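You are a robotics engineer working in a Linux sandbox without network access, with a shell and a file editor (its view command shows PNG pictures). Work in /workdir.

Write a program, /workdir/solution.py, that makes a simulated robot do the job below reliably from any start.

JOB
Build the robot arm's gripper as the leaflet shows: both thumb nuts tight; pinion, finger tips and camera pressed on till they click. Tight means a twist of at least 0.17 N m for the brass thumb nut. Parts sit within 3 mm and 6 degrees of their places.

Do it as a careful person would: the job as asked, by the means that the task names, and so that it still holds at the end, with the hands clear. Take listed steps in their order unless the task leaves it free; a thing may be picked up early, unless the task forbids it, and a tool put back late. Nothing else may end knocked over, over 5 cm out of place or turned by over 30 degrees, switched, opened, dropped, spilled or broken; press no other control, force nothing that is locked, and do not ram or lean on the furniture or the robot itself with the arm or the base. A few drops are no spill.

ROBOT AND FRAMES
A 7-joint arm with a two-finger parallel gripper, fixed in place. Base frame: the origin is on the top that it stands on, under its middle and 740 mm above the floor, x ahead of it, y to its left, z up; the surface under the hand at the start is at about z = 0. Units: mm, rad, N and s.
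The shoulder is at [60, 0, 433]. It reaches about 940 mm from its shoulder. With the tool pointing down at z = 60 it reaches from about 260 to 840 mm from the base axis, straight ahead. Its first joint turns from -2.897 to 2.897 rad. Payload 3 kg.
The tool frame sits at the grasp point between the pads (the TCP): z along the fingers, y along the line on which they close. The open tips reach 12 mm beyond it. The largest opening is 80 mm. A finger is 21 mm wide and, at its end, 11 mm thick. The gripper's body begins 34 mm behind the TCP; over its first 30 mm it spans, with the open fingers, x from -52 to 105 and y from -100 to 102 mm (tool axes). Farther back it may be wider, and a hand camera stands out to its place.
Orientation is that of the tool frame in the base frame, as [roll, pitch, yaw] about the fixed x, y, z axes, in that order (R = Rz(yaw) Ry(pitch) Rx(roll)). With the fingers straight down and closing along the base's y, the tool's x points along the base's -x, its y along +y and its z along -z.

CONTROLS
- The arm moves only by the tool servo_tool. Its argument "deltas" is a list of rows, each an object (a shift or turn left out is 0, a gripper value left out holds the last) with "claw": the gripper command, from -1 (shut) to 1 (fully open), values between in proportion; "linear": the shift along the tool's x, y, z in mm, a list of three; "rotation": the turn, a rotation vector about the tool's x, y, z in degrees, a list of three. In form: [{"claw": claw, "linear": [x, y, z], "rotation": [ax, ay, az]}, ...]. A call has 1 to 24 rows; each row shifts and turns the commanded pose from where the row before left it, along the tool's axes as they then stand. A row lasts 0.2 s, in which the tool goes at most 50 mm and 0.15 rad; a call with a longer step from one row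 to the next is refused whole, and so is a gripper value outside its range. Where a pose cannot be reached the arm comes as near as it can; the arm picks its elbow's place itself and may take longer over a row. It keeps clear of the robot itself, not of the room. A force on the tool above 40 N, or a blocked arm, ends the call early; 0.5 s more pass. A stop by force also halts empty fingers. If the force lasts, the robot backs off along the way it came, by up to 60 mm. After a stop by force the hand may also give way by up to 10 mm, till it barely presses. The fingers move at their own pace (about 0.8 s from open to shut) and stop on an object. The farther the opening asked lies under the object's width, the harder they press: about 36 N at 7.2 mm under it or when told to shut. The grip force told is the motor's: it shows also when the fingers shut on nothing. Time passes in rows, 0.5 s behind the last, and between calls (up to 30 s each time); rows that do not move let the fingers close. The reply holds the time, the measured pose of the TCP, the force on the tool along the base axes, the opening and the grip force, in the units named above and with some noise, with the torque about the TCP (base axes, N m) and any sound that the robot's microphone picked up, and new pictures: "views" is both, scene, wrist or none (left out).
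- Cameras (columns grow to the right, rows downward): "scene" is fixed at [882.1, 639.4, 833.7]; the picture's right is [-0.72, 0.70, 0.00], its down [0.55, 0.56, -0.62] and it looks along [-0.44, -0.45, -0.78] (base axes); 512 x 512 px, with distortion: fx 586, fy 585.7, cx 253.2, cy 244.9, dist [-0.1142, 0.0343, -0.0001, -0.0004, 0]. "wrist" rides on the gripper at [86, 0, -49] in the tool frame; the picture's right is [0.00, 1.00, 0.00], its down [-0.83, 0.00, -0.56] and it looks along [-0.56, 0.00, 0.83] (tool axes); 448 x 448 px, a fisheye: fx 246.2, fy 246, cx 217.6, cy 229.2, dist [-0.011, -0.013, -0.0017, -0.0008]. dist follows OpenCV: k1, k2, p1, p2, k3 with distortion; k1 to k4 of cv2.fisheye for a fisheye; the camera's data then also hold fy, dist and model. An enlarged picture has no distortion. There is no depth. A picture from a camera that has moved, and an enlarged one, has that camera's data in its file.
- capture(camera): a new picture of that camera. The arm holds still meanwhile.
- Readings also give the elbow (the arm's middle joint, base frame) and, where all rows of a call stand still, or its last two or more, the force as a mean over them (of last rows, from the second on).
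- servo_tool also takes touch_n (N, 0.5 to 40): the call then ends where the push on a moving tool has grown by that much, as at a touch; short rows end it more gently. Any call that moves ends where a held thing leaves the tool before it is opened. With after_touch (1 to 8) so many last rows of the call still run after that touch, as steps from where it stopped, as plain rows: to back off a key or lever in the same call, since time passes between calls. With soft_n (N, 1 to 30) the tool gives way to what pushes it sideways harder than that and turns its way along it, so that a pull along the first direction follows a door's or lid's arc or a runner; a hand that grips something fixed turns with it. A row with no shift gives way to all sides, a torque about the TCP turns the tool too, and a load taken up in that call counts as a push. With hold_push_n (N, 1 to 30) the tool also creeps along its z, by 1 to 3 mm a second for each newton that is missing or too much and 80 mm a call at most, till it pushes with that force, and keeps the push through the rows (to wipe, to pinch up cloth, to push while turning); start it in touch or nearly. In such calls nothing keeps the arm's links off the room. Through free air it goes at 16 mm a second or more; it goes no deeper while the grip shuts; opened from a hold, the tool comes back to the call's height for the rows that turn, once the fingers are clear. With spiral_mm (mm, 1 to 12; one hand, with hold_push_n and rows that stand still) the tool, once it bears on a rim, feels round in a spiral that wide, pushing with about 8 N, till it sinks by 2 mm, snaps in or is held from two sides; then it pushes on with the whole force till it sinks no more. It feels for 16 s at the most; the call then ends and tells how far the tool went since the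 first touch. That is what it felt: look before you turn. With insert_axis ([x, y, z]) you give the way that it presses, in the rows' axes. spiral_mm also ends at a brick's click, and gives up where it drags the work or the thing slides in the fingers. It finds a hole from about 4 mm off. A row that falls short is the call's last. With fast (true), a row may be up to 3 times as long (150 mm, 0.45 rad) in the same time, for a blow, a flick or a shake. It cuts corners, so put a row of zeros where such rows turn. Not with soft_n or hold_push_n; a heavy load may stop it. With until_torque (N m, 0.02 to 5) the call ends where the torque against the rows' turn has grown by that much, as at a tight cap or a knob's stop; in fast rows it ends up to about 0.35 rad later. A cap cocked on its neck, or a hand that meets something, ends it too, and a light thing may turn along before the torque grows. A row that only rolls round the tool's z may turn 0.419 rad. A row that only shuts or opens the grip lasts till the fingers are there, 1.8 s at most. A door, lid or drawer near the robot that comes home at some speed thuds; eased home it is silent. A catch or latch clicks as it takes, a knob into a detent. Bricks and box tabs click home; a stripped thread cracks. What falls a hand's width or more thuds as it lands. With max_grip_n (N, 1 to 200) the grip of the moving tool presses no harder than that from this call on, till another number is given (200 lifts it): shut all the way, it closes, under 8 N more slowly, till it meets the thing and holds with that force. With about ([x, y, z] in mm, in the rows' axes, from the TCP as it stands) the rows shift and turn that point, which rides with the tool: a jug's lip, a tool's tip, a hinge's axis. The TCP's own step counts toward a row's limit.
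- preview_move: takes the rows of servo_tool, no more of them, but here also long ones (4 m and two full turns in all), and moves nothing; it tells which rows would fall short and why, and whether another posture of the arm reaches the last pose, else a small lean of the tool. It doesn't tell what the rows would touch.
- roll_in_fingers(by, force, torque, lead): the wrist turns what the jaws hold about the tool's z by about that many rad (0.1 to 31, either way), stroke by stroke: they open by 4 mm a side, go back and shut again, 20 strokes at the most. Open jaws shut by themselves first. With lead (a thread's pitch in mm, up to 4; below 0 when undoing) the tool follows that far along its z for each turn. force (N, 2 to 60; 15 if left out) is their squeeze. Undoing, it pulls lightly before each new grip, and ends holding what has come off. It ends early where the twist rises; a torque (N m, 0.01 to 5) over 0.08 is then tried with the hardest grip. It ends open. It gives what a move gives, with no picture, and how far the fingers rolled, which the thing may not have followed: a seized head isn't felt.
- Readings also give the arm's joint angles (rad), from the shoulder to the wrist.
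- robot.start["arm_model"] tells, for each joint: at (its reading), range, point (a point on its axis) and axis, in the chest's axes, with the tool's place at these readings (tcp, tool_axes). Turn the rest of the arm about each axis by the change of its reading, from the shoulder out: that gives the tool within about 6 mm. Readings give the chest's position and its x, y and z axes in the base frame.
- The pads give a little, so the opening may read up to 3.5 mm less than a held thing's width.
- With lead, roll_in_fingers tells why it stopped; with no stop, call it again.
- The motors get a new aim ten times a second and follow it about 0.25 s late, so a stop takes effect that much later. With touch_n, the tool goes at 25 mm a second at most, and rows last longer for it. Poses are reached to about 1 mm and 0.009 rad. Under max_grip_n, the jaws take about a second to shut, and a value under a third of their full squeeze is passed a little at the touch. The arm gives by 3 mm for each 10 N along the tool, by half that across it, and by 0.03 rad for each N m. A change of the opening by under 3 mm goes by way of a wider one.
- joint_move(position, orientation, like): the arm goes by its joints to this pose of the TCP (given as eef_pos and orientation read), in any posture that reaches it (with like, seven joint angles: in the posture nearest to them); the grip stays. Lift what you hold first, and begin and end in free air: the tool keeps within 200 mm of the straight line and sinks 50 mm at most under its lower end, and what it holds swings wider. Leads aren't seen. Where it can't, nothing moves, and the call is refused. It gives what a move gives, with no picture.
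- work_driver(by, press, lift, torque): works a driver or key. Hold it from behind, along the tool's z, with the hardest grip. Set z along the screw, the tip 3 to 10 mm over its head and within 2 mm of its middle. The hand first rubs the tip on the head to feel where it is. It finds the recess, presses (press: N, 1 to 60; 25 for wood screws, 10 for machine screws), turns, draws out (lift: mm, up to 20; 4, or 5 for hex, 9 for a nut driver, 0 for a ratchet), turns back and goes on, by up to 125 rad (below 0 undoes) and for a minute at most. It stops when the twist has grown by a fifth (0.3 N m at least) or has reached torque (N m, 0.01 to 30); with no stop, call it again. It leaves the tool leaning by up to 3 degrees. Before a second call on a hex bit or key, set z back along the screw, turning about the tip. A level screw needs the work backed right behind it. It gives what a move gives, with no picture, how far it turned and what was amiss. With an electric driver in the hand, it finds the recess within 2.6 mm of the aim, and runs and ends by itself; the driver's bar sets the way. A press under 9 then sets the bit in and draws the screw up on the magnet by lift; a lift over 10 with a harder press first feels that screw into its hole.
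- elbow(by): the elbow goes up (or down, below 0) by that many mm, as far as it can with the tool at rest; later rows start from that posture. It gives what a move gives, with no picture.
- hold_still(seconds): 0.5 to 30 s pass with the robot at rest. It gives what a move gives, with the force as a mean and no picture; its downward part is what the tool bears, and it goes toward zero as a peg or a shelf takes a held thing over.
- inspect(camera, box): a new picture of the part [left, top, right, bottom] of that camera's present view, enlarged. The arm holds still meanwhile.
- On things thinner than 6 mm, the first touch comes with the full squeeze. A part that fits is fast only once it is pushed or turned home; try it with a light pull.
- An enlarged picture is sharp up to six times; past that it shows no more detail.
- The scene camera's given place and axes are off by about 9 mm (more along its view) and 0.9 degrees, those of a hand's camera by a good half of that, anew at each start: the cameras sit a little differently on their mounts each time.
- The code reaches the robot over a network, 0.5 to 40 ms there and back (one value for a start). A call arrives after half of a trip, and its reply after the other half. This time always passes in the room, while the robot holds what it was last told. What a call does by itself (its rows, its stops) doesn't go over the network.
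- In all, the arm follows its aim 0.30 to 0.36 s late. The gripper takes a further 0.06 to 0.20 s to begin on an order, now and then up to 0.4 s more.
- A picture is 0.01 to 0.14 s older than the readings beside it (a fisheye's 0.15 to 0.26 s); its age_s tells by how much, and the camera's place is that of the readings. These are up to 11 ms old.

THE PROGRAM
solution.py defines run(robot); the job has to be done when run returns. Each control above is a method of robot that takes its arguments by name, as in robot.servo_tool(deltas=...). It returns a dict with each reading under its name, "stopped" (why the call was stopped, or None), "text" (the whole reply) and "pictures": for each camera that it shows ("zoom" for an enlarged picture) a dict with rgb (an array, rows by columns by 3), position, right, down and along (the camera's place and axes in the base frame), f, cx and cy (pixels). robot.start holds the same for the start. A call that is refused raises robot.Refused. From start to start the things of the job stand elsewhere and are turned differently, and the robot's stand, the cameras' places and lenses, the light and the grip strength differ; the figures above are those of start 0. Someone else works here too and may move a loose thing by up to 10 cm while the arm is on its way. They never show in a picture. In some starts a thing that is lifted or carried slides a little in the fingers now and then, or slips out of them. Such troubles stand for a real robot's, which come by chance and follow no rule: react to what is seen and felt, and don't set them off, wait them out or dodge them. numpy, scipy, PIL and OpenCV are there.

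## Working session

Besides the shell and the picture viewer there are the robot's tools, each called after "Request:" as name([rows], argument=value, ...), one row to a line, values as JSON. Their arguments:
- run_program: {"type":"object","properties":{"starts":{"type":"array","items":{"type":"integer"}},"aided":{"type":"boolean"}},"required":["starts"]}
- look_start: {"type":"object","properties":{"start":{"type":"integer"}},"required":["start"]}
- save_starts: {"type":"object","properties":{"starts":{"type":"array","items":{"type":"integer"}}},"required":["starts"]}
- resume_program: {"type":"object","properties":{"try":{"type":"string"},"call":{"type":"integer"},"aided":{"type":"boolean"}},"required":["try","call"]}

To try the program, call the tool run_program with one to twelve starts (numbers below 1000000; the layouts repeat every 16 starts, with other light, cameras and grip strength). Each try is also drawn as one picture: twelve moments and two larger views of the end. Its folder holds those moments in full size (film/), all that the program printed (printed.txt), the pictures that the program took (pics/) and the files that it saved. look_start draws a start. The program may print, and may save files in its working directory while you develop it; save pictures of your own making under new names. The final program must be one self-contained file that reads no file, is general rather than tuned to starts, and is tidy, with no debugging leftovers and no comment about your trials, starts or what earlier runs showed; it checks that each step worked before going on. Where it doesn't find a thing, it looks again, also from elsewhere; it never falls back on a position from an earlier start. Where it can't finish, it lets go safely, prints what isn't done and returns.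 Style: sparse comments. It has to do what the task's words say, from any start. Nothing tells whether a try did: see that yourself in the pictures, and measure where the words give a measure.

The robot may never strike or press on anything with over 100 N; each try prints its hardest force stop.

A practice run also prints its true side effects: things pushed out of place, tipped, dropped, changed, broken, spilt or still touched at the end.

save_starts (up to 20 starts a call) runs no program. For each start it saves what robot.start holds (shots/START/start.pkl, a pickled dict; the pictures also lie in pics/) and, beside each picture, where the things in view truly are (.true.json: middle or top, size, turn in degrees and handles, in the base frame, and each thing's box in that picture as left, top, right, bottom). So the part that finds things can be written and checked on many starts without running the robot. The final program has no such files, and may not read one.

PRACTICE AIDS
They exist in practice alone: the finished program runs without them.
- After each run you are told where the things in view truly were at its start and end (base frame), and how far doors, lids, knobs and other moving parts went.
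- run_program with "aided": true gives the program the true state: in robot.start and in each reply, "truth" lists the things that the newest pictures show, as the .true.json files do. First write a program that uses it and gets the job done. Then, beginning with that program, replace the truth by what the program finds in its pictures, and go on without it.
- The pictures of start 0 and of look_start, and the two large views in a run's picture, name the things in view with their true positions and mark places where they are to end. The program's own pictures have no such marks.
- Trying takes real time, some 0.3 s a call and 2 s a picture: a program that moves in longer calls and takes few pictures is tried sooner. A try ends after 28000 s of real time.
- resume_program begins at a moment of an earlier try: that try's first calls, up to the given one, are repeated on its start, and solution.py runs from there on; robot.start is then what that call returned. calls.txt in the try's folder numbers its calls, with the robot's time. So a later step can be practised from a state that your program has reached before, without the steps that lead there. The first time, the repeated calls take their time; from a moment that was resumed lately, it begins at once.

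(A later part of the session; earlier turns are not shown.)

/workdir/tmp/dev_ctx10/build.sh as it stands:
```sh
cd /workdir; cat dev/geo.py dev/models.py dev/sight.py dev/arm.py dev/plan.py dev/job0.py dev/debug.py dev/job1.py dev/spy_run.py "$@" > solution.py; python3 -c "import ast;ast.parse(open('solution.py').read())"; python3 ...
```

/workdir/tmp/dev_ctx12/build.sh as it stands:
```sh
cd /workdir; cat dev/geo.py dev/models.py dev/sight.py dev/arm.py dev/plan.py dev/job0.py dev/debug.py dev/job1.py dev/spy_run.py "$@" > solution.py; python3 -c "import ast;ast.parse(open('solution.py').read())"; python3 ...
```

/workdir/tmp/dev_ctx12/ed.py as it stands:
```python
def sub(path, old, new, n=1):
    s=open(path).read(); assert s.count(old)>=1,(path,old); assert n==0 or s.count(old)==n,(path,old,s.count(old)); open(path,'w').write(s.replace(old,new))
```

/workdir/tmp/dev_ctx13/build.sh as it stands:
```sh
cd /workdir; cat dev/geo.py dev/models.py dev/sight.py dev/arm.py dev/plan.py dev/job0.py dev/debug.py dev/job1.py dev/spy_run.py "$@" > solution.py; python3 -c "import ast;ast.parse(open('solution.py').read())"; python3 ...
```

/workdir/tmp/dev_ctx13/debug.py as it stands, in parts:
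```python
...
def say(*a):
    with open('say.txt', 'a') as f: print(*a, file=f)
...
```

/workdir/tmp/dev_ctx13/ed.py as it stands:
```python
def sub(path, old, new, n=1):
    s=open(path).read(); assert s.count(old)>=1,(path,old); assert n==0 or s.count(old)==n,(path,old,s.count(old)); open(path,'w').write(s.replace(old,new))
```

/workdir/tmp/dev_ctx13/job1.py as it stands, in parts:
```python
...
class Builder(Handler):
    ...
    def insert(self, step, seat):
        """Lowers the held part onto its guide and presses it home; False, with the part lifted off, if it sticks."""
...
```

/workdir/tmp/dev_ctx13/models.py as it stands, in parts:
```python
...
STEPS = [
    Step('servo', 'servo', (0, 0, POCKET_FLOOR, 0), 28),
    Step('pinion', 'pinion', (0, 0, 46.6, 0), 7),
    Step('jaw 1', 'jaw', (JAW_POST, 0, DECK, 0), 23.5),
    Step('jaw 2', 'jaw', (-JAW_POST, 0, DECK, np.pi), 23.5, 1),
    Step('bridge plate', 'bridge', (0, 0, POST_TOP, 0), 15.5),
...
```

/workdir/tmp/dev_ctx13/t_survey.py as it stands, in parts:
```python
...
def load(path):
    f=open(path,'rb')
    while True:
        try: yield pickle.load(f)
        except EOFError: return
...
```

```bash
cd /workdir && cat > tmp/m.py <<'EOF'
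import sys, cv2, numpy as np
d=sys.argv[1]; names=sys.argv[2:]
ims=[]
for n in names:
    import glob
    f=glob.glob(f'{d}/pics/{n}_*.png')[0]
    im=cv2.resize(cv2.imread(f),(300,300)); cv2.putText(im,n,(5,20),0,0.7,(0,0,255),2); ims.append(im)
while len(ims)%4: ims.append(np.zeros((300,300,3),np.uint8))
cv2.imwrite('tmp/m.png',np.vstack([np.hstack(ims[i:i+4]) for i in range(0,len(ims),4)]))
EOF
python3 tmp/m.py runs/066_start502 052 065 069 073 080 168 171 174 178 181 184 188 191 194 227 238; sed -n 140,225p runs/066_start502/calls.txt | awk '{printf "%s:%s:%s ", $1,$2,substr($4,1,5)}'; cat dev/arm.py
```

```text
140:208.0:captu 141:209.9:joint 142:210.9:hold_ 143:210.9:inspe 144:214.2:joint 145:215.3:hold_ 146:215.3:inspe 147:222.4:joint 148:223.4:hold_ 149:223.4:inspe 150:233.4:joint 151:234.4:hold_ 152:234.5:inspe 153:235.7:joint 154:236.7:hold_ 155:236.7:inspe 156:238.2:joint 157:239.3:hold_ 158:239.3:inspe 159:242.8:joint 160:243.8:hold_ 161:243.8:inspe 162:246.9:joint 163:247.9:hold_ 164:247.9:inspe 165:256.1:joint 

# ---------------------------------------------------------------- the arm's shape and reach

SHOULDER = np.array([60.0, 0.0, 433.0])
GIVE = 0.3  # mm per N along the tool
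MAST_BEARING = 1.86  # beyond it the forearm meets the mast


def down(yaw):
    c, s = np.cos(yaw), np.sin(yaw)
    return np.array([[c, s, 0], [s, -c, 0], [0, 0, -1.0]])


def backed(T, by):
    return shifted(T, -by * T[:3, 2])


def raised(T, height):
    return shifted(T, UP * max(height - T[2, 3], 0))


def lean_of(T):
    axis = np.cross(-UP, T[:3, 2])
    return unit(axis) * np.arctan2(np.linalg.norm(axis), -T[2, 2])


def bearing(place):
    return np.arctan2(place[1] - SHOULDER[1], place[0] - SHOULDER[0])


def wrist_turn(T):
    """How far the hand is turned on the arm, counted so that its blind sector is never crossed."""
    return wrap(yaw_of(turn(-lean_of(T)) @ T[:3, :3]) - np.pi - bearing(T[:3, 3]) - 0.785) + 0.785


def wrist_of(T):
    flange = T[:3, 3] - 207 * T[:3, 2]
    inward = np.cross(T[:3, 2], np.cross(SHOULDER - flange, T[:3, 2]))
    return flange + 88 * unit(inward)


def in_reach(T):
    wrist = wrist_of(T)
    span = np.linalg.norm(wrist - SHOULDER)
    if not (228 < span < 708 and -1.9 < wrist_turn(T) < 3.45 and bearing(wrist) < MAST_BEARING):
        return False
    slope = np.arccos((wrist - SHOULDER)[2] / span) + np.arccos((span ** 2 + 392.8 ** 2 - 326.6 ** 2) / (2 * span * 392.8)) + 0.212
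    inward, _, along = T[:3, 2] @ turn((0, 0, bearing(wrist))) @ turn((0, slope, 0))
    return inward > 0 or along > np.cos(0.5)


# The hand in the tool frame, as blocks (x0, x1, y0, y1, front) that reach back for good.
HAND_BODY = np.array([(-35, 35, -104, 104, -28), (-55, 0, -24, 24, -42.5), (-45, 0, -60, 60, -40), (-46, 0, -78, 78, -45),
                      (-52, 0, -72, 72, -52), (79, 103, -15, 15, -46), (0, 103, -15, 15, -57), (-55, 55, -45, 45, -95)])


def hand_blocks(opening):
    h = opening / 2
    fingers = [(-10.5, 10.5, *sorted((side * h, side * (h + thick))), front)
               for side in (-1, 1) for thick, front in ((11.5, 12), (23, -3.5), (28, -19.5))]
    return np.vstack([fingers, HAND_BODY])


def corners_of(blocks):
    return np.array([(x, y, front) for x0, x1, y0, y1, front in blocks for x in (x0, x1) for y in (y0, y1)])


def hand_solids(opening):
    """What shows of the hand in its own camera."""
    h = opening / 2
    fingers = [Solid([(x, side * y, z) for x in (-10.5, 10.5) for y, z in section])
               for side in (-1, 1) for section in (((h, 12), (h + 11.5, 12), (h, -9), (h + 12, -9)),
                                                   ((h + 7, -3), (h + 13, -3), (h + 12, -34), (h + 27, -34), (h + 27, -20)))]
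    return [*fingers, box(-32, 32, -102, 102, -100, -33)]


def line_between(A, B, step):
    """Poses on the straight way from A to B, one to a row."""
    shift, spin = (B - A)[:3, 3], rotation_between(A, B)
    rows = int(max(np.linalg.norm(shift) / step, np.linalg.norm(spin) / 0.13)) + 1
    return [frame(A[:3, 3] + u * shift, turn(u * spin) @ A[:3, :3]) for u in np.arange(1, rows + 1) / rows]


def lines_through(corners, step):
    return [T for A, B in zip(corners, corners[1:]) if not np.allclose(A, B) for T in line_between(A, B, step)]


def rows_through(start, poses):
    steps = [inverse(A) @ B for A, B in zip([start, *poses], poses)]
    return [{'linear': D[:3, 3].tolist(), 'rotation': Rotation.from_matrix(D[:3, :3]).as_rotvec(degrees=True).tolist()}
            for D in steps]


class Chain:
    """The arm's joints."""

    def __init__(self, start):
        model = start['arm_model']
        chest = frame(start['chest position'], np.array(start['chest axes']).T)
        self.zero, self.limits = np.array(model['at']), np.array(model['range']).T
        self.points, self.axes = apply(chest, model['point']), np.array(model['axis']) @ chest[:3, :3].T
        self.tool = chest @ frame(model['tcp'], np.array(model['tool_axes']).T)

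    def forward(self, angles):
        T, axes, points = np.eye(4), [], []
        for point, axis, R in zip(self.points, self.axes, turn(self.axes * (angles - self.zero)[:, None])):
            axes.append(T[:3, :3] @ axis)
            points.append(apply(T, point))
            T = T @ frame(point - R @ point, R)
        return T @ self.tool, np.array(axes), np.array(points)

    def posture(self, T):
        """Joint angles for the pose, with the elbow up and the forearm untwisted; None if out of reach."""
        angles = np.array([bearing(wrist_of(T)), 0.4, 0, 2.2, 0, 0.5, -wrist_turn(T)])
        freedom = np.diag([1, 1, 0.3, 1, 0.3, 1, 1])
        for _ in range(60):
            now, axes, points = self.forward(angles)
            miss = np.r_[(T - now)[:3, 3] / 300, rotation_between(now, T)]
            if np.linalg.norm(miss) < 1e-3:
                return angles
            J = np.vstack([np.cross(axes, now[:3, 3] - points).T / 300, axes.T])
            step = freedom @ J.T @ np.linalg.solve(J @ freedom @ J.T + 0.002 * np.eye(6), miss)
            angles = np.clip(angles + step / max(np.abs(step).max() / 0.3, 1), self.limits[0] + 0.04, self.limits[1] - 0.04)
        return None


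# ---------------------------------------------------------------- driving the arm

class Arm:
    def __init__(self, robot):
        self.robot = robot
        self.chain = Chain(robot.start)
        self.clicked = False
        self.note(robot.start)
        self.aim = self.pose.copy()
        self.lens = View(robot.start['pictures']['wrist'])
        self.mount = inverse(self.pose) @ self.lens.pose
        self.at_rest = True

    def note(self, reply):
        self.reply = reply
        self.pose = frame(reply['eef_pos'], Rotation.from_euler('xyz', reply['orientation']).as_matrix())
        self.angles = np.array(reply['joint angles'])
        self.width = reply['grip_width']
        self.force = np.array(reply.get('mean force', reply['contact_force']))
        self.twist = reply['moment'][2]
        for sound in re.findall(r'\b(snap|click|pop)\b', ' '.join(re.findall(r'heard:.*', reply['text']))):
            self.clicked = sound != 'pop'
        self.bumped = 'passed its limit' in (reply.get('stopped') or '')

    def follow(self, poses, **options):
        """Runs through the poses; False if the call was cut short or fell short."""
        rows = rows_through(self.aim, poses)
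        self.at_rest = False
        for first in range(0, len(rows), 24):
            self.note(self.robot.servo_tool(deltas=rows[first:first + 24], **options))
            text, miss = self.reply['text'], np.linalg.norm((poses[:first + 24][-1] - self.pose)[:3, 3])
            if self.reply['stopped'] or 'commanded pose' in text or miss > (2.5 if 'out of reach' in text else 15):
                self.aim = self.pose.copy()
                return False
        self.aim = poses[-1]
        return True

    def move(self, T, step=45.0, rest=0, **options):
        done = self.follow(line_between(self.aim, T, step) + [T] * rest, **options)
        self.at_rest = done and rest > 1
        return done

    def along(self, corners):
        """Goes in straight lines through the corners."""
        poses = lines_through(corners, 30)
        return not poses or self.follow(poses)

    def swing(self, T, angles):
        """Goes to T by the joints; False if that is refused or cut short."""
        try:
            self.note(self.robot.joint_move(position=T[:3, 3].tolist(), like=angles.tolist(),
                                            orientation=Rotation.from_matrix(T[:3, :3]).as_euler('xyz').tolist()))
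        except self.robot.Refused:
            return False
        self.at_rest = False
        self.aim = self.pose.copy() if self.reply['stopped'] else T
        return not self.reply['stopped']

    def spin(self, to, place):
        """Turns the last joint alone to that angle, ending with the TCP at place."""
        angles = np.r_[self.angles[:6], to]
        return self.swing(frame(place, down(yaw_of(self.pose) + self.angles[6] - to)), angles)

    def press(self, force, rows=6, **options):
        self.follow([self.aim] * rows, hold_push_n=force, **options)
        self.aim = backed(self.pose, -GIVE * abs(self.force[2]))

    def ease_off(self):
        """Takes the push off what the hand bears on, without pulling at it."""
        self.follow([self.aim] * 2)
        self.move(shifted(self.aim, GIVE * (self.force[2] - 1) * UP))
        self.aim[2, 3] = self.pose[2, 3]

    def settle(self, T, within=0.4):
        """Goes to T and takes out what the arm misses it by."""
        self.move(T, 20, rest=2)
        for _ in range(3):
            miss, askew = (T - self.pose)[:3, 3], rotation_between(self.pose, T)
            if np.hypot(*miss[:2]) < within and np.linalg.norm(askew) < 0.012:
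                break
            self.move(frame(self.aim[:3, 3] + 0.7 * miss, turn(0.6 * askew) @ self.aim[:3, :3]), rest=2)

    def grip(self, opening, force=200):
        self.note(self.robot.servo_tool(deltas=[{'claw': float(np.clip(opening / 40 - 1, -1, 1))}], max_grip_n=force))
        if 'commanded pose' in self.reply['text']:
            self.aim = self.pose.copy()

    def pixel_of(self, points, T):
        self.lens.pose = T @ self.mount
        return self.lens.project(points)

    def look(self, point, half):
        """An enlarged picture that spans `half` mm to each side of the point."""
        if not self.at_rest:
            self.note(self.robot.hold_still(seconds=0.5))
            self.at_rest = True
        centre = self.pixel_of(point, self.pose)[0]
        reach = max(np.arctan2(half, np.linalg.norm(point - self.lens.pose[:3, 3])) * self.lens.focal[0], 30)
        if reach > 125:
            view = View(self.robot.capture(camera='wrist')['pictures']['wrist'])
        else:
            centre = np.clip(centre, reach, len(self.lens.rgb) - reach)
            box = [int(v) for v in (*(centre - reach), *(centre + reach))]
            view = View(self.robot.inspect(camera='wrist', box=box)['pictures']['zoom'])
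        view.tool, view.pose = self.pose.copy(), self.pose @ self.mount
        view.hand = [(solid, view.tool) for solid in hand_solids(self.width)]
        return view


# ---------------------------------------------------------------- what stands about

class Room:
    def __init__(self):
        self.housing = None
        self.fixed = [Thing('stand', np.eye(4))]
        self.fitted = []
        self.loose = []
        self.tipped_at = []
        self.bare = np.zeros(GROUND.shape[:2], bool)

    def things(self, without=None):
        return [thing for thing in self.fixed + self.fitted + self.loose if thing is not without]

    def points(self, without=None):
        return np.concatenate([thing.points for thing in self.things(without)])

    def forget(self, part):
        self.loose = [other for other in self.loose if other is not part]

    def blocks(self):
        return [block for thing in self.fixed + self.fitted if thing.kind != 'wall' for block in thing.blocks]

    def holds(self, part):
        """Whether the part lies within the work space round the housing."""
        wall = self.fixed[-1]
        return np.linalg.norm(part.middle - self.housing.middle) < 560 and apply(inverse(wall.pose), part.middle)[1] > -150


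def clearance(T, blocks, points, most=15.0):
    """How far the hand at T, and the forearm, stay from the points and, but for the finger ends, from the table."""
    least = min(most, apply(T, corners_of(blocks[blocks[:, 4] < 12]))[:, 2].min())
    local = (points - T[:3, 3]) @ T[:3, :3]
    local = local[(np.abs(local[:, 0] - 20) < 90 + most) & (np.abs(local[:, 1]) < 104 + most) & (local[:, 2] < blocks[:, 4].max() + most)]
    for x0, x1, y0, y1, front in blocks:
        x, y, z = local[local[:, 2] < front + least].T
        if len(x):
            gaps = np.maximum([np.abs(x - (x0 + x1) / 2) - (x1 - x0) / 2, np.abs(y - (y0 + y1) / 2) - (y1 - y0) / 2, z - front], 0)
            least = min(least, np.sqrt((gaps ** 2).sum(0).min()))
    wrist, flange = wrist_of(T), T[:3, 3] - 207 * T[:3, 2]
    bulge = 0.8 * np.cross(T[:3, 2], wrist - flange)  # the forearm's side, which dips when the hand leans across
    bulge *= bulge[2] < -20
    high = points[points[:, 2] > wrist[2] + bulge[2] - 90]
    for joint, radius in ((wrist, 72), (0.8 * wrist + 0.2 * SHOULDER, 72), (flange, 60), (wrist + bulge, 62)):
        least = min(least, np.linalg.norm(high - joint, axis=1).min(initial=np.inf) - radius)
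    return least


def way_up(T, height, room_at, toward):
    """The corners of a clear way from T to that height, giving way toward a pose where it must; T alone if there is none."""
    least = min(10.0, room_at(T) - 1.5)
    outward, across, _ = turn((0, 0, bearing(T[:3, 3]))).T
    moves = [*[(12 * way, np.eye(3)) for way in (UP, -T[:3, 2], outward, -outward, across, -across)],
             *[(0, turn(way)) for way in (0.08 * across, -0.08 * across, 0.15 * UP, -0.15 * UP)]]
    queue, visited = [(0, (), [T])], set()
    while queue and len(visited) < 1000:
        _, taken, poses = heappop(queue)
        P = poses[-1]
        cell = (*np.round((P - T)[:3, 3] / 8), *np.round(rotation_between(T, P) * 15))
        if cell not in visited and (not taken or in_reach(P) and room_at(P) > least):
            if P[2, 3] >= height:
                return [pose for pose, before, after in zip(poses, (-1, *taken), (*taken, -2)) if before != after]
            for k, (shift, spin) in enumerate(moves):
                Q = frame(P[:3, 3] + shift, spin @ P[:3, :3])
                left = (height - Q[2, 3]) / 4 + np.linalg.norm((toward - Q)[:2, 3]) / 7
                heappush(queue, (len(taken) + left, (*taken, k), [*poses, Q]))
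        visited.add(cell)
    return [T]
```

View /workdir/tmp/m.png

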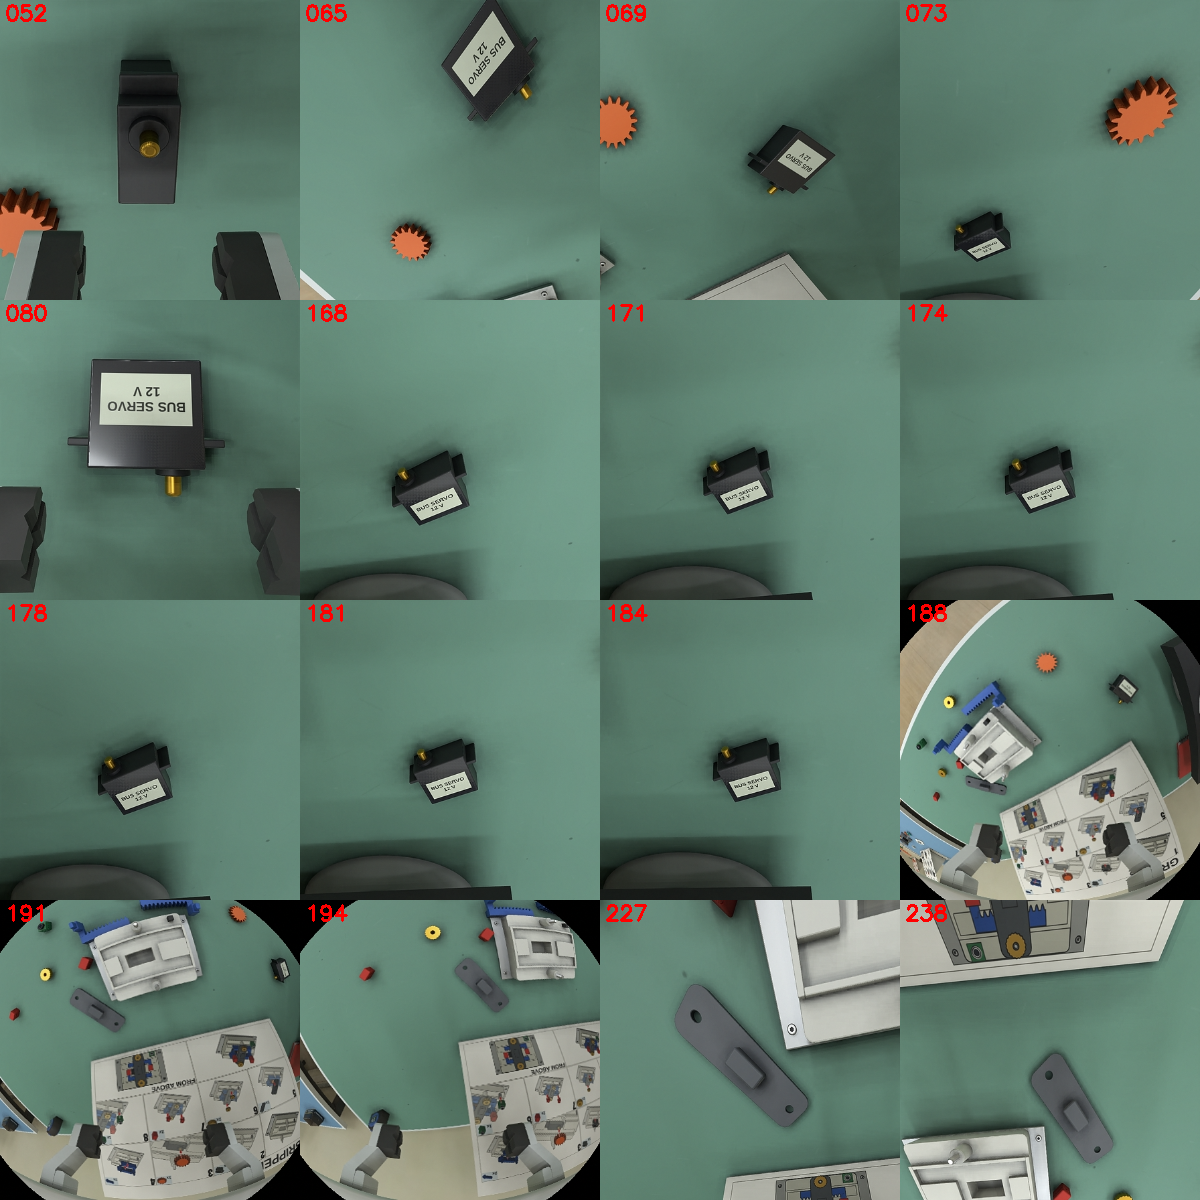

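```bash
cd /workdir && cat dev/spy_run.py dev/spy.py; grep -l -i "refus" runs/06[0-5]_*/* 2>/dev/null | head; sed -n 1,190p dev/plan.py
```

```text
_run = run
def run(robot):
    _run(Spy(robot))
_withdraw = Builder.withdraw
def withdraw(self):
    _withdraw(self)
    if len(self.room.fitted) == 10 and TRUTH:
        self.robot.capture(camera='wrist')
        out = []
        for part in self.room.fitted:
            t = min(TRUTH, key=lambda t: np.linalg.norm(np.array(t['centre']) - part.middle))
            d = np.array(t['centre']) - part.middle
            if np.linalg.norm(d) < 10:
                a = np.degrees(wrap(np.radians(t['yaw']) - yaw_of(part.pose), np.pi / 2)) if part.kind not in ('nut', 'pinion') else 0
                out.append(f"{part.kind[:3]} {np.linalg.norm(d):.1f}/{abs(a):.0f}/{t.get('tilt')}")
        say('FINAL', *out)
Builder.withdraw = withdraw
import sys,re
run,t0,t1=sys.argv[1],float(sys.argv[2]),float(sys.argv[3]); pat=sys.argv[4] if len(sys.argv)>4 else ''
for l in open(f'runs/{run}/spy.txt'):
    m=re.search(r'time: ([0-9.]+)',l)
    if m and t0<=float(m[1])<=t1 and re.search(pat,l):
        f=l.strip().split(' | '); g=lambda k:next((x.split(': ',1)[1] for x in f if x.startswith(k)),'')
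        rest=[x for x in f[1:] if not x.startswith(('time','eef','orient','contact','mean','moment','grip_w','grasp','joint','stops so','pictures'))]
        print(re.sub(r"\{'position.*\}",'',f[0]),m[1],g('eef'),'F',g('contact'),'w',g('grip_w'),g('joint angles') if len(sys.argv)>5 else '',' '.join(rest)[:330])
runs/060_start300/solution.py
runs/060_start303/solution.py
runs/060_start325/solution.py
runs/060_start329/solution.py
runs/061_start132/solution.py
runs/061_start133/solution.py
runs/061_start134/solution.py
runs/061_start135/solution.py
runs/061_start136/solution.py
runs/061_start337/solution.py


# ---------------------------------------------------------------- choosing a grip

class Grip:
    """A way to hold a part: the hand's pose on it as it comes in, and once the fingers have turned it square."""

    def __init__(self, kind, pose, square):
        self.kind, self.pose, self.square = kind, pose, square

    @cached_property
    def width(self):
        return self.breadth(self.square)

    @cached_property
    def span(self):
        return self.breadth(self.pose)

    @cached_property
    def depth(self):
        """How far the fingers reach down the part's sides."""
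        x, y, z = apply(inverse(self.pose), SURFACES[self.kind]).T
        return 12 - z[(np.abs(x) < 25) & (np.abs(y) < 25)].min(initial=12)

    def breadth(self, pose, margin=0):
        x, y, z = apply(inverse(pose), SURFACES[self.kind]).T
        return 2 * np.abs(y[(np.abs(x) < 11 + margin) & (z < 12.5 + margin) & (np.abs(y) < 32)]).max(initial=0)

    def release(self, tipping):
        """The opening at which the fingers come clear of the part, also of one that tips over between them."""
        return self.breadth(self.square, 15 * tipping) + 12


def upright_grip(kind, x, y, floor, yaw, lean=0.0, off=0.0, skew=0.0):
    """A grip over (x, y) of a standing part, with the finger ends at height `floor`.

    The hand may lean about its closing line, stand off along the pads, and come in askew.
    """
    hand = frame((off, 0, floor + 5 * np.cos(lean) + 10.5 * abs(np.sin(lean))), down(0) @ turn((0, lean, 0)))
    return Grip(kind, *[backed(flat(x, y, 0, a) @ hand, 7) for a in (yaw + skew, yaw)])


def round_about(x, y, floor, count=4, first=0.0):
    return [(x, y, floor, first + k * 2 * np.pi / count) for k in range(count)]


HOLDS = {
    'servo': round_about(-18, 0, 30.5, 2),
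    'pinion': round_about(0, 0, 2.2, 16, np.pi / 16),
    'jaw': round_about(0, 0, 26.5),
    'bridge': round_about(0, 0, 7),
    'nut': round_about(0, 0, 3, 24),
    'tip': round_about(0, 0, 7) + round_about(0, 0, 14),
    'camera': round_about(0, 0, 10) + round_about(0, 0, 14.5),
}
# Holds that do for moving a part aside, each list with its handicap.
SPARE_HOLDS = {
    'servo': [(0, round_about(-10, 0, 22, 2) + round_about(-10, 0, 30.5, 2)), (1.8, round_about(-10, 0, 31.2, 2, np.pi / 2))],
    'pinion': [(0, HOLDS['pinion']), (0.3, round_about(0, 0, 7, 16, np.pi / 16))],
    'jaw': [(0, HOLDS['jaw']), (0.2, round_about(-35, 22.5, 10, 2)), (0.5, round_about(-62, 22.5, 12, 2))],
    'bridge': [(0, HOLDS['bridge']), *[(handicap, round_about(0, side * y, 0.8, 2, np.pi / 2))
                                       for handicap, y in ((0.8, 32), (1.0, 42), (1.3, 48), (1.5, 52)) for side in (1, -1)]],
    'nut': [(0, round_about(0, 0, 4, 12)), (0.15, round_about(0, 0, 8, 12))],
    'tip': [(0, round_about(0, 0, 7)), (0.1, round_about(0, 0, 14))],
    'camera': [(0, round_about(0, 0, 8)), (0.1, round_about(0, 0, 14))],
}
GRIPS = {kind: [upright_grip(kind, *hold) for hold in holds] for kind, holds in HOLDS.items()}


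def room_to_grip(part, grip, points):
    """The opening to come in with, and the room that it leaves."""
    T = part.pose @ grip.pose
    if in_reach(T) and clearance(T, HAND_BODY, points, 2) > 1.2 and grip.width > 0 and in_reach(backed(T, grip.depth + 20)):
        for gap in (14, 8):
            blocks = hand_blocks(grip.span + gap)
            room = clearance(T, blocks, points, 8)
            if room > (3 if gap > 8 else 1.2) and clearance(T, blocks, part.points, 2) > 1:
                return grip.span + gap, room - (gap < 14)
    return 0, 0


def fitting_grips(points, part, seat, wrist=0.0):
    """Grips with room where the part lies and at its seat, best first: (grip, opening, seat as turned)."""
    seats = [seat @ flat(0, 0, 0, k * 2 * np.pi / SYMMETRY[part.kind]) for k in range(SYMMETRY[part.kind])]
    options, at_seat = [], {}
    for grip in GRIPS[part.kind]:
        opening, space = room_to_grip(part, grip, points)
        for turned in seats if space > 0 else ():
            T, P = part.pose @ grip.pose, turned @ grip.pose
            key = (*np.round(P[:3, 0], 2), round(P[2, 3]), round(grip.width))
            if key not in at_seat:
                at_seat[key] = clearance(P, hand_blocks(grip.width + 6), points, 6) if in_reach(P) else 0
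            if at_seat[key] > 1:
                effort = abs(wrist_turn(T) - wrist) + abs(wrist_turn(P) - wrist_turn(T))
                options.append((0.3 * effort + 0.3 * grip.pose[2, 3] - space - at_seat[key], len(options), grip, opening, turned))
    return [option[2:] for option in sorted(options)]


def shifting_grips(points, part, worst=np.inf):
    """Grips that do for moving the part elsewhere, the least awkward first: (grip, opening)."""
    skews = (0,) if part.kind in ('nut', 'pinion') else (0, -0.15, 0.15, -0.3, 0.3, -0.5, 0.5, -0.7, 0.7)
    ways = [(handicap + 0.8 * abs(lean) + 0.06 * abs(off) + 2.5 * abs(skew), hold, lean, off, skew)
            for handicap, holds in SPARE_HOLDS[part.kind] for hold in holds
            for off, skew in (product((0, -4, 4, -7, 7), skews) if hold[2] > 1 else product([0], skews[:3]))
            for lean in (0, -0.1, 0.1, -0.2, 0.2, -0.35, 0.35, -0.5, 0.5, 0.65, 0.76, 0.83, 0.88)]
    options = []
    for awkward, hold, lean, off, skew in sorted(ways, key=lambda way: way[0]):
        while options and options[0][0] + 0.1 < awkward:
            yield heappop(options)[2:]
        if awkward > worst:
            break
        grip = upright_grip(part.kind, *hold, lean, off, skew)
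        grip.note = (hold[:3], lean, off, skew)
        opening, space = room_to_grip(part, grip, points)
        if space > 0:
            strain = max(abs(np.linalg.norm(wrist_of(part.pose @ grip.pose) - SHOULDER) - 472) - 218, 0)
            heappush(options, (awkward + 0.02 * strain + 3 / (space + 0.5) - 0.35, id(grip), grip, opening))
    yield from (option[2:] for option in sorted(options))


def pinches(kind, axes):
    """Where a hand with these axes gets a fair hold on the part: (its pose there, the pads' contact, width)."""
    local = SURFACES[kind] @ axes
    low, high = local.min(0), local.max(0)
    for x, z in product(np.arange(low[0] - 4, high[0] + 4, 2.5), np.arange(low[2] - 8, high[2] - 5, 2)):
        across, along = np.abs(local[:, 0] - x), local[:, 2] - z
        between, pads = local[(across < 12.5) & (along < 13.5)], local[(across < 10) & (along < 11.5) & (along > -8)]
        if len(pads) > 8 and between[:, 2].min() - z > -25:
            left, right = between[:, 1].min(), between[:, 1].max()
            sides = [pads[np.abs(pads[:, 1] - y) < 1][:, ::2] for y in (left, right)]
            contact = min(map(len, sides))
            if contact > 3 and right - left < 56 and np.linalg.norm(sides[0].mean(0) - sides[1].mean(0)) < 5:
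                yield frame(axes @ (x, (left + right) / 2, z), axes), contact, right - left


def righting_grips(points, part):
    """Grips that turn a toppled part toward upright, best first: (grip, opening, how it is then put down).

    A part that would only fall back on its side is carried as it lies, to a better place.
    """
    up, shape, steady = part.pose[2, :3], SURFACES[part.kind], 0.35 if part.kind == 'servo' else 0.5
    lines, skews = np.eye(3), (0, -0.4, 0.4, -0.7, 0.7) if part.radius < 25 else (0, -0.25, 0.25)
    if part.kind in ('nut', 'pinion') and abs(up[2]) < 0.98:
        lines = np.array([unit(np.cross(UP, up)), UP])
    elif part.kind in ('nut', 'pinion'):
        lines, skews = np.c_[circle(0, 0, 1, 16)[:8], np.zeros(8)], (0,)
    leans = np.arange(-0.55, 0.91, 0.05)
    hands = down(0) @ turn(np.outer(leans, (0, 1, 0)))
    corners = corners_of(hand_blocks(50))
    lowest = (hands[:, 2] @ corners.T).min(1)
    ways = []
    for line in (line for line in (*lines, *-lines) if abs(line @ up) < 0.6):
        ahead = unit(np.cross(up, line))
        approaches = [(1.5 * abs(skew), turn(skew * up)) for skew in skews]
        if abs(line @ up) > 0.05:
            approaches.append((abs(line @ up), turn(-ahead * np.arcsin(line @ up))))
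        for lean in leans[1::2]:
            axes = np.c_[ahead, line, np.cross(ahead, line)] @ turn((0, lean, 0))
            tilts = np.arccos(np.clip(hands[:, 2] @ axes[2], -1, 1))
            if part.on_side:
                tilts = np.where(tilts < steady, tilts, 0.7 + np.abs(tilts - np.pi / 2))
            for square, contact, width in pinches(part.kind, axes):
                depths = (hands[:, 2] @ apply(inverse(square), shape).T).min(1)
                costs = np.where(lowest > depths + 1.5, np.maximum(tilts, 0.1) + 0.1 * np.abs(leans), np.inf)
                k = np.argmin(costs)
                cost = costs[k] + 0.1 * abs(lean) + 2 / contact + 0.002 * np.linalg.norm(square[:3, 3] - shape.mean(0))
                lie = frame((0, 0, -depths[k]), hands[k]) @ inverse(square)
                for extra, askew in approaches if cost < 4 else ():
                    pose = frame(square[:3, 3], askew @ axes)
                    if apply(part.pose @ pose, corners_of(hand_blocks(width + 14)))[:, 2].min() > 1.5:
                        ways.append((cost + extra, len(ways), Grip(part.kind, pose, square), lie))
    chosen = []
    for cost, _, grip, lie in sorted(ways):
        if all(np.linalg.norm(rotation_between(grip.pose, other.pose)) > 0.15 for other, _, _ in chosen):
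            opening, space = room_to_grip(part, grip, points)
            if space > 0:
                grip.note = (round(cost, 2), 'lean', np.linalg.norm(lean_of(part.pose @ grip.pose)).round(2), 'left', np.arccos(min(lie[2, 2], 1)).round(2))
                chosen.append((grip, opening, flat(0, 0, 0, yaw_of(part.pose @ grip.pose)) @ lie))
                yield chosen[-1]


def can_tip(part, points):
    """Whether the hand can come leaning far over toward the top of a part that lies on its side."""
    yaw = np.arctan2(part.pose[1, 2], part.pose[0, 2])
    hands = (frame((*part.middle[:2], 16), down(yaw + half) @ turn((0, lean, 0))) for half, lean in ((np.pi, 0.85), (0, -0.5)))
    return all(in_reach(T) and in_reach(backed(T, 50)) and abs(wrist_turn(T) - 0.785) < 2.2
               and clearance(T, hand_blocks(60), points) > 2.5 for T in hands)


def free_places(room, part, grip, seat, lie=None):
```

```bash
cd /workdir && cat dev/debug.py; grep -c -i "refus" runs/06[0-5]_*/spy.txt runs/05*/spy.txt 2>/dev/null | grep -v ":0"; sh dev/build.sh
```

```text
import pickle, time
np.set_printoptions(suppress=True, linewidth=200, precision=3)
LOG = []
def DEBUG(**k):
    for v in k.get('views', []): v.inks = {}
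    def plain(v):
        if isinstance(v, View): return dict(picture=v.picture, pose=v.pose.copy(), tool=getattr(v, 'tool', None), width=getattr(v, 'width', None))
        if isinstance(v, Thing): return (v.kind, v.pose.copy(), v.score)
        if isinstance(v, (list, tuple)): return [plain(u) for u in v]
        return v
    with open('log.pkl', 'ab') as f: pickle.dump({n: plain(v) for n, v in k.items()}, f)
_look = Arm.look
def look(self, *a):
    v = _look(self, *a); v.width = self.width; return v
Arm.look = look
class Spy:
    def __init__(s, robot): s.r = robot; s.n = 0
    def __getattr__(s, name):
        f = getattr(s.r, name)
        if name in ('start', 'Refused'): return f
        def call(**k):
            r = f(**k); s.n += 1
            with open('spy.txt', 'a') as o:
                keep = [l for l in r['text'].split('\n') if not l.startswith(('chest', 'elbow'))]
                o.write(f"{s.n} {name} {({a: b for a, b in k.items() if a != 'deltas'})} rows={len(k.get('deltas', []))} | " + ' | '.join(keep) + '\n')
            if r.get('truth'): TRUTH[:] = r['truth']
            return r
        return call
TRUTH = []

def say(*a):
    with open('say.txt', 'a') as f: print(*a, file=f)
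_print = print
def print(*a, **k):
    _print(*a, **k)
    if not k: say('!!', *a)

def near_truth(place):
    t = sorted(TRUTH, key=lambda t: np.linalg.norm(np.array(t['centre']) - place))[:1]
    return [(t[0]['name'].split()[-1], t[0]['centre'], t[0]['yaw'], t[0].get('tilt'))] if t else []

def true_in_hand(self):
    """True middle of the held part minus the believed one, in the tool frame."""
    m = apply(self.arm.pose, self.held.middle)
    t = sorted(TRUTH, key=lambda t: np.linalg.norm(np.array(t['centre']) - m))[:1]
    return t and ('true', ((np.array(t[0]['centre']) - m) @ self.arm.pose[:3, :3]).round(1), t[0].get('tilt'))

def true_on_housing(self, part):
    return [(apply(inverse(self.room.housing.pose), t['centre']).round(1), t['yaw'], t['tilt']) for t in TRUTH if np.linalg.norm(np.array(t['centre']) - part.middle) < 8][:1]

def _say(self, tag):
    r = self.arm.reply
    extra = [l[:50] for l in r['text'].split('\n') if l.startswith(('heard', 'stopped', 'spiral', 'felt'))]
    say(tag, r['time'], apply(inverse(self.room.housing.pose), self.arm.pose[:3, 3]).round(1), 'F', self.arm.force.round(1), 'w', r['grip_width'], *extra)
Scout.say = _say
```

```bash
cd /workdir && cat > tmp/e.py <<'EOF'
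import sys; sys.path.insert(0,'dev')
from ed import sub
sub('dev/debug.py', """            r = f(**k); s.n += 1
""", """            try:
                r = f(**k); s.n += 1
            except s.r.Refused as why:
                say('REFUSED', name, {a: np.round(b, 2).tolist() for a, b in k.items() if a != 'deltas'}, str(why)[:300])
                raise
""")
EOF
python3 tmp/e.py && sh dev/build.sh
```

```text
(no output)
```

Request:
run_program(starts=[502], aided=true)

```text
start 502: the program ran to its end; ended at 1197 s after 724 calls; force stops 0; side effects: none; picture: runs/067_start502/film.png
truly, at the start (base frame, mm): black gripper servo middle [253.0, -130.0, 23.0], turned -5.0 degrees; blue toothed jaw middle [442.0, -215.0, 29.0], turned 173.0 degrees; blue toothed jaw middle [548.0, -218.0, 29.0], turned 0.0 degrees; grey bridge plate middle [618.0, -75.0, 8.0], turned 34.0 degrees; orange pinion middle [312.0, -194.0, 6.0], turned -170.0 degrees; red finger tip middle [599.0, -165.0, 12.0], turned 135.0 degrees; red finger tip middle [811.0, -153.0, 12.0], turned -56.0 degrees; brass thumb nut middle [682.0, -185.0, 7.0], turned -40.0 degrees; brass thumb nut middle [494.0, -271.0, 7.0], turned -92.0 degrees; green camera middle [648.0, -277.0, 14.0], turned -105.0 degrees; leaflet middle [476.0, 128.0, 133.0], turned -1.0 degrees
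truly, at the end (base frame, mm): black gripper servo middle [510.0, -140.0, 30.0], turned 0.0 degrees; blue toothed jaw middle [498.0, -151.0, 63.0], turned -179.0 degrees; blue toothed jaw middle [502.0, -129.0, 63.0], turned -1.0 degrees; grey bridge plate middle [500.0, -141.0, 67.0], turned 0.0 degrees; red finger tip middle [462.0, -140.0, 90.0], turned 180.0 degrees; red finger tip middle [538.0, -140.0, 90.0], turned 0.0 degrees; brass thumb nut middle [500.0, -94.0, 71.0], turned 95.0 degrees; brass thumb nut middle [500.0, -186.0, 71.0], turned -86.0 degrees; green camera middle [450.0, -188.0, 48.0], turned -180.0 degrees; leaflet middle [481.0, 146.0, 133.0], turned 3.0 degrees
Jaw 1: the jaw slipped out of the fingers.
Thumb nut 1: the nut slipped out of the fingers.
Thumb nut 2: the nut slipped out of the fingers.
Thumb nut 2: the nut slipped out of the fingers.
Thumb nut 2: the nut slipped out of the fingers.
The gripper is built.
```

```bash
cd /workdir && cat dev/t_dry.py dev/fake.py; cat runs/066_start502/pics/080_zoom.json | head -c 900; grep -c REFUSED runs/067_start502/say.txt; grep REFUSED runs/067_start502/say.txt | head -5
```

```text
# dry run of all planning with a kinematic arm: python t_dry.py jitter seed layouts...
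exec(open('dev/fake.py').read())
LAY=pickle.load(open('dev/layouts.pkl','rb'))
def dry(i,jit,seed):
    rng=np.random.default_rng(seed*100+i); d=LAY[i]; notes=[]
    housing=Thing('housing',d['H']); leaflet=Thing('leaflet',d['L'])
    back=apply(inverse(housing.pose),leaflet.pose[:3,3])[1]
    b=Builder(R); arm=b.arm; room=b.room; room.housing=housing
    room.fixed+=[housing,Thing('peg',d['H']),leaflet,Thing('wall',housing.pose@flat(0,back,0,np.pi*(back>0)))]
    room.loose=[Thing(*p[:2]) for p in d['parts']]
    room.bare=cv2.morphologyEx(d['bare'].astype(np.uint8),cv2.MORPH_CLOSE,np.ones((41,41),np.uint8))>0
    for p in room.loose:
        p.pose=shifted(p.pose,(*rng.normal(0,.7,2),0))@flat(0,0,0,rng.normal(0,.02))
        if rng.random()<jit:
            tree=cKDTree(room.points(p)[:,:2])
            for _ in range(50):
                a=rng.uniform(0,6.28); q=Thing(p.kind,shifted(p.pose,rng.uniform(40,100)*np.array([np.cos(a),np.sin(a),0]))@flat(0,0,0,rng.uniform(-.5,.5)))
                if tree.query(q.points[:,:2])[0].min()>15 and 230<np.hypot(*q.middle[:2])<860 and sample(room.bare.astype(np.float32),q.points[None,::10,:2]/CELL+220).min()>.5:
                    p.pose=q.pose; break
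    def go(T,a=None):
        a=arm.chain.posture(T) if a is None else a
        if a is None: notes.append(f'UNREACH{T[:3,3].round()}')
        else: arm.angles=a
        arm.aim=arm.pose=T.copy(); return True
    arm.follow=lambda poses,**k: go(poses[-1])
    arm.swing=go
    arm.settle=go; arm.ease_off=lambda:None
    def grip(o,f=200): arm.width=o if o>0 else b.next_width
    arm.grip=grip
    class V: pass
    def look(p,h): v=V(); v.pose=arm.pose@arm.mount; return v
    arm.look=look
    def look_closer(part,*a):
        if not b.go_and_look(part.middle,100,230,part=part): notes.append(f'NOVIEW {part.kind}{part.middle.round()}')
        return part
    b.look_closer=b.examine=look_closer
    b.survey=lambda *a:None
    b.confirm=lambda p:None
    def size_up(part,g): b.grip,b.held=g,Thing(part.kind,inverse(g.square))
    b.size_up=size_up
    pick=b.pick
    def pick2(part,g,o):
        b.next_width=g.width-1; ok=pick(part,g,o)
        notes.append((part.kind[:3] if ok else 'x')+('' if g in GRIPS[part.kind] else '*')); return ok
    b.pick=pick2
    locate=b.locate
    def locate2(kind):
        if sum('cannot get' in n for n in notes)>2: raise GiveUp('stuck')
        return locate(kind)
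    b.locate=locate2
    def insert(step,seat):
        P=seat@inverse(b.held.pose)
        if clearance(P,hand_blocks(b.grip.width+6),room.points())<.3: notes.append('TIGHTSEAT')
        go(P); arm.clicked=True; return True
    b.insert=insert; b.screw_down=lambda *a:None; b.is_seated=lambda p,s:True; b.glance=lambda p:p
    globals()['print']=lambda *a:notes.append('<'+' '.join(map(str,a))+'>')
    go(frame(pickle.load(open(f'shots/{i}/start.pkl','rb'))['eef_pos'],down(np.pi))); t=time.time()
    notes.append(f'g{b.gauge()(arm.pose):.0f}')
    if not b.go_and_look(housing.pose[:3,3]+30*UP,200,250): notes.append('NOFIRST')
    try:
        b.clear_surroundings()
        for s in STEPS: b.fit(s)
        res='ok'
    except GiveUp as e: res=f'FAIL {e} {[(p.kind,p.pose[:2,3].round(),round(np.degrees(yaw_of(p.pose)))) for p in room.loose if p.kind==STEPS[len(room.fitted)].kind]}'
    b.withdraw()
    del globals()['print']
    print(i,seed,res,round(time.time()-t),' '.join(notes)[:400],flush=True)
    return b
if __name__=='__main__':
    for i in sys.argv[3:]: dry(int(i),float(sys.argv[1]),int(sys.argv[2]))
import sys,json,pickle,time
exec(''.join(open(f'dev/{n}.py').read() for n in ('geo','models','sight','arm','plan','job0')))
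DEBUG=lambda **k:None
say=lambda *a:None
Scout.say=lambda *a:None
exec(open('dev/job1.py').read())
np.set_printoptions(precision=2,suppress=True,linewidth=200)
def load(path):
    f=open(path,'rb')
    while True:
        try: yield pickle.load(f)
        except EOFError: return
class R:
    start=pickle.load(open('shots/1/start.pkl','rb'))
    Refused=ValueError
def fake(things):
    b=Builder(R); arm=b.arm
    b.room.fixed=[t for t in things if t.kind in('stand','housing','peg','leaflet','wall')]
    b.room.housing=b.room.fixed[1]
    b.room.loose=[t for t in things if t not in b.room.fixed]
    def along(c):
        if len(c)>1: arm.aim=arm.pose=c[-1]; arm.angles=arm.chain.posture(c[-1]) if not np.allclose(c[0],c[-1]) else arm.angles
        return True
    def swing(T,a): arm.aim=arm.pose=T; arm.angles=a; return True
    arm.along,arm.swing=along,swing
    return b
def place(b,T): b.arm.aim=b.arm.pose=T; b.arm.angles=b.arm.chain.posture(T)
{"position": [244.7, -71.4, 151.1], "right": [-0.3473, 0.9377, -0.0028], "down": [0.8957, 0.3308, -0.2972], "along": [-0.2778, -0.1057, -0.9548], "f": 532.0, "cx": 191.4, "cy": 21.1, "age_s": 0.199}0
```

```bash
cd /workdir && cat dev/build.sh; cat dev/exp_topple.py; grep -n "arm_model" dev/exp_*.py | head; ls shots | tr '\n' ' '
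```

```text
cd /workdir; cat dev/geo.py dev/models.py dev/sight.py dev/arm.py dev/plan.py dev/job0.py dev/debug.py dev/job1.py dev/spy_run.py "$@" > solution.py; python3 -c "import ast;ast.parse(open('solution.py').read())"; python3 -m pyflakes solution.py 2>/dev/null | head

X, Y = np.eye(3)[:2]
PLAN = [('tip', [X]), ('camera', [X]), ('pinion', [X]), ('nut', [X]), ('servo', [Y]), ('jaw', [Y]), ('bridge', [X])]
def build(self):
    self.find_housing()
    self.survey()
    seat = self.seat_of(STEPS[0])
    for kind, tops in PLAN:
        say('== topple', kind, self.arm.reply['time'])
        try:
            for top in tops:
                part = self.locate(kind)
                for grip, opening, lie in islice(righting_grips(self.room.points(without=part), part, top), 5):
                    say('topple', grip.note)
                    if next(free_places(self.room, part, grip, seat, lie), None) is not None and self.pick(part, grip, opening):
                        self.put_aside(seat, lie)
                        break
                else:
                    say('no toppling grip')
        except (Astray, GiveUp) as e:
            say('!!', e)
        say('== right', kind, self.arm.reply['time'])
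        for k in range(6):
            try:
                if self.held: self.put_aside(seat)
                part = self.locate(kind)
                if part.upright: break
                self.shift(part, seat)
            except Astray as e:
                say('!!', e)
            except GiveUp as e:
                say('!!', e); break
Builder.build = build
0 1 10 100 101 102 103 104 105 106 107 108 109 11 110 111 112 113 114 115 116 117 118 119 12 120 121 122 123 124 125 126 127 128 129 13 130 131 132 133 134 135 136 137 138 139 14 140 141 142 143 144 145 146 147 148 149 15 150 151 152 153 154 155 156 157 158 2 20 207 3 300 301 302 303 304 305 306 307 308 309 310 311 312 313 314 316 317 318 319 320 321 322 323 324 325 326 327 328 329 330 331 332 333 334 335 336 337 338 339 340 341 342 343 344 345 346 347 348 349 350 351 352 353 354 355 356 357 358 4 5 6 7 8 9 
```

Request:
save_starts(starts=[502])

```text
shots/502: start.pkl, pics/000_scene.true.json, pics/000_wrist.true.json
```

```bash
cd /workdir && cat > tmp/mk_resume.py <<'EOF'
import pickle,sys,json
s=pickle.load(open(f'shots/{sys.argv[1]}/start.pkl','rb'))
m=json.dumps(s['arm_model'])
open('tmp/resume.py','w').write(f'''
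_run2 = run
class Again:
    def __init__(s, robot):
        s.r = robot
        a = robot.capture(camera='scene'); b = robot.capture(camera='wrist')
        s.start = dict(b); s.start['pictures'] = {{**a['pictures'], **b['pictures']}}
        s.start['arm_model'] = {m}
    def __getattr__(s, n): return getattr(s.r, n)
def run(robot):
    del STEPS[{sys.argv[2]}:]
    _run2(Again(robot))
''')
EOF
python3 tmp/mk_resume.py 502 1 && sh dev/build.sh tmp/resume.py
```

```text
(no output)
```

Request:
resume_program(try="066_start502", call=116, aided=true)

```text
start 502: the program crashed; ended at 164 s after 2 calls; force stops 0; side effects: none; picture: runs/069_start502/film.png
truly, at the start (base frame, mm): black gripper servo middle [253.0, -130.0, 23.0], turned -5.0 degrees; blue toothed jaw middle [442.0, -215.0, 29.0], turned 173.0 degrees; blue toothed jaw middle [548.0, -218.0, 29.0], turned 0.0 degrees; grey bridge plate middle [618.0, -75.0, 8.0], turned 34.0 degrees; orange pinion middle [312.0, -194.0, 6.0], turned -170.0 degrees; red finger tip middle [599.0, -165.0, 12.0], turned 135.0 degrees; red finger tip middle [811.0, -153.0, 12.0], turned -56.0 degrees; brass thumb nut middle [682.0, -185.0, 7.0], turned -40.0 degrees; brass thumb nut middle [494.0, -271.0, 7.0], turned -92.0 degrees; green camera middle [648.0, -277.0, 14.0], turned -105.0 degrees; leaflet middle [476.0, 128.0, 133.0], turned -1.0 degrees
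truly, at the end (base frame, mm): black gripper servo middle [317.0, -169.0, 10.0], turned 76.0 degrees; blue toothed jaw middle [442.0, -215.0, 29.0], turned 173.0 degrees; blue toothed jaw middle [548.0, -218.0, 29.0], turned 0.0 degrees; grey bridge plate middle [618.0, -75.0, 8.0], turned 34.0 degrees; orange pinion middle [304.0, -206.0, 6.0], turned -174.0 degrees; red finger tip middle [599.0, -165.0, 12.0], turned 135.0 degrees; red finger tip middle [811.0, -153.0, 12.0], turned -56.0 degrees; brass thumb nut middle [682.0, -185.0, 7.0], turned -40.0 degrees; brass thumb nut middle [494.0, -271.0, 7.0], turned -92.0 degrees; green camera middle [648.0, -277.0, 14.0], turned -105.0 degrees; leaflet middle [476.0, 128.0, 133.0], turned -1.0 degrees
Traceback (most recent call last):
  File "solution.py", line 2145, in run
    _run2(Again(robot))
          ~~~~~^^^^^^^
  File "solution.py", line 2141, in __init__
    s.start['arm_model'] = {"at": [0.24923, -0.0171, 0.00576, 2.56494, 0.00017, 0.59376, 0.25499], "range": [[-2.86234, 2.86234], [-1.72788, 1.72788], [-2.86234, 2.86234], [0.10472, 3.03687], [-2.86234, 2.86234], [-0.57596, 3.12414], [-3.64774, 2.07694]], "point": [[60.0, 0.0, 0.0], [60.0, 0.0, 0.0], [54.8, -1.3, 316.0], [134.6, 19.5, 317.4], [408.7, 90.9, 45.3], [408.7, 90.9, 45.3], [493.8, 113.1, -61.7]], "axis": [[0.0, 0.0, 1.0], [-0.2466, 0.9691, 0.0], [-0.0165, -0.0042, 0.9999], [-0.2523, 0.9677, -0.0001], [0.5414, 0.1411, -0.8288], [-0.2522, 0.9677, 0.0], [0.0, 0.0, -1.0]], "slides": [false, false, false, false, false, false, false], "tcp": [493.8, 113.1, -161.7], "tool_axes": [[-1.0, 0.0, 0.0], [0.0, 1.0, 0.0], [0.0, 0.0, -1.0]]}
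                                                                                                                                                                                                                                                                                                                                                                                                                                                                                                                                                                                                                      ^^^^^
NameError: name 'false' is not defined. Did you mean: 'False'?
```

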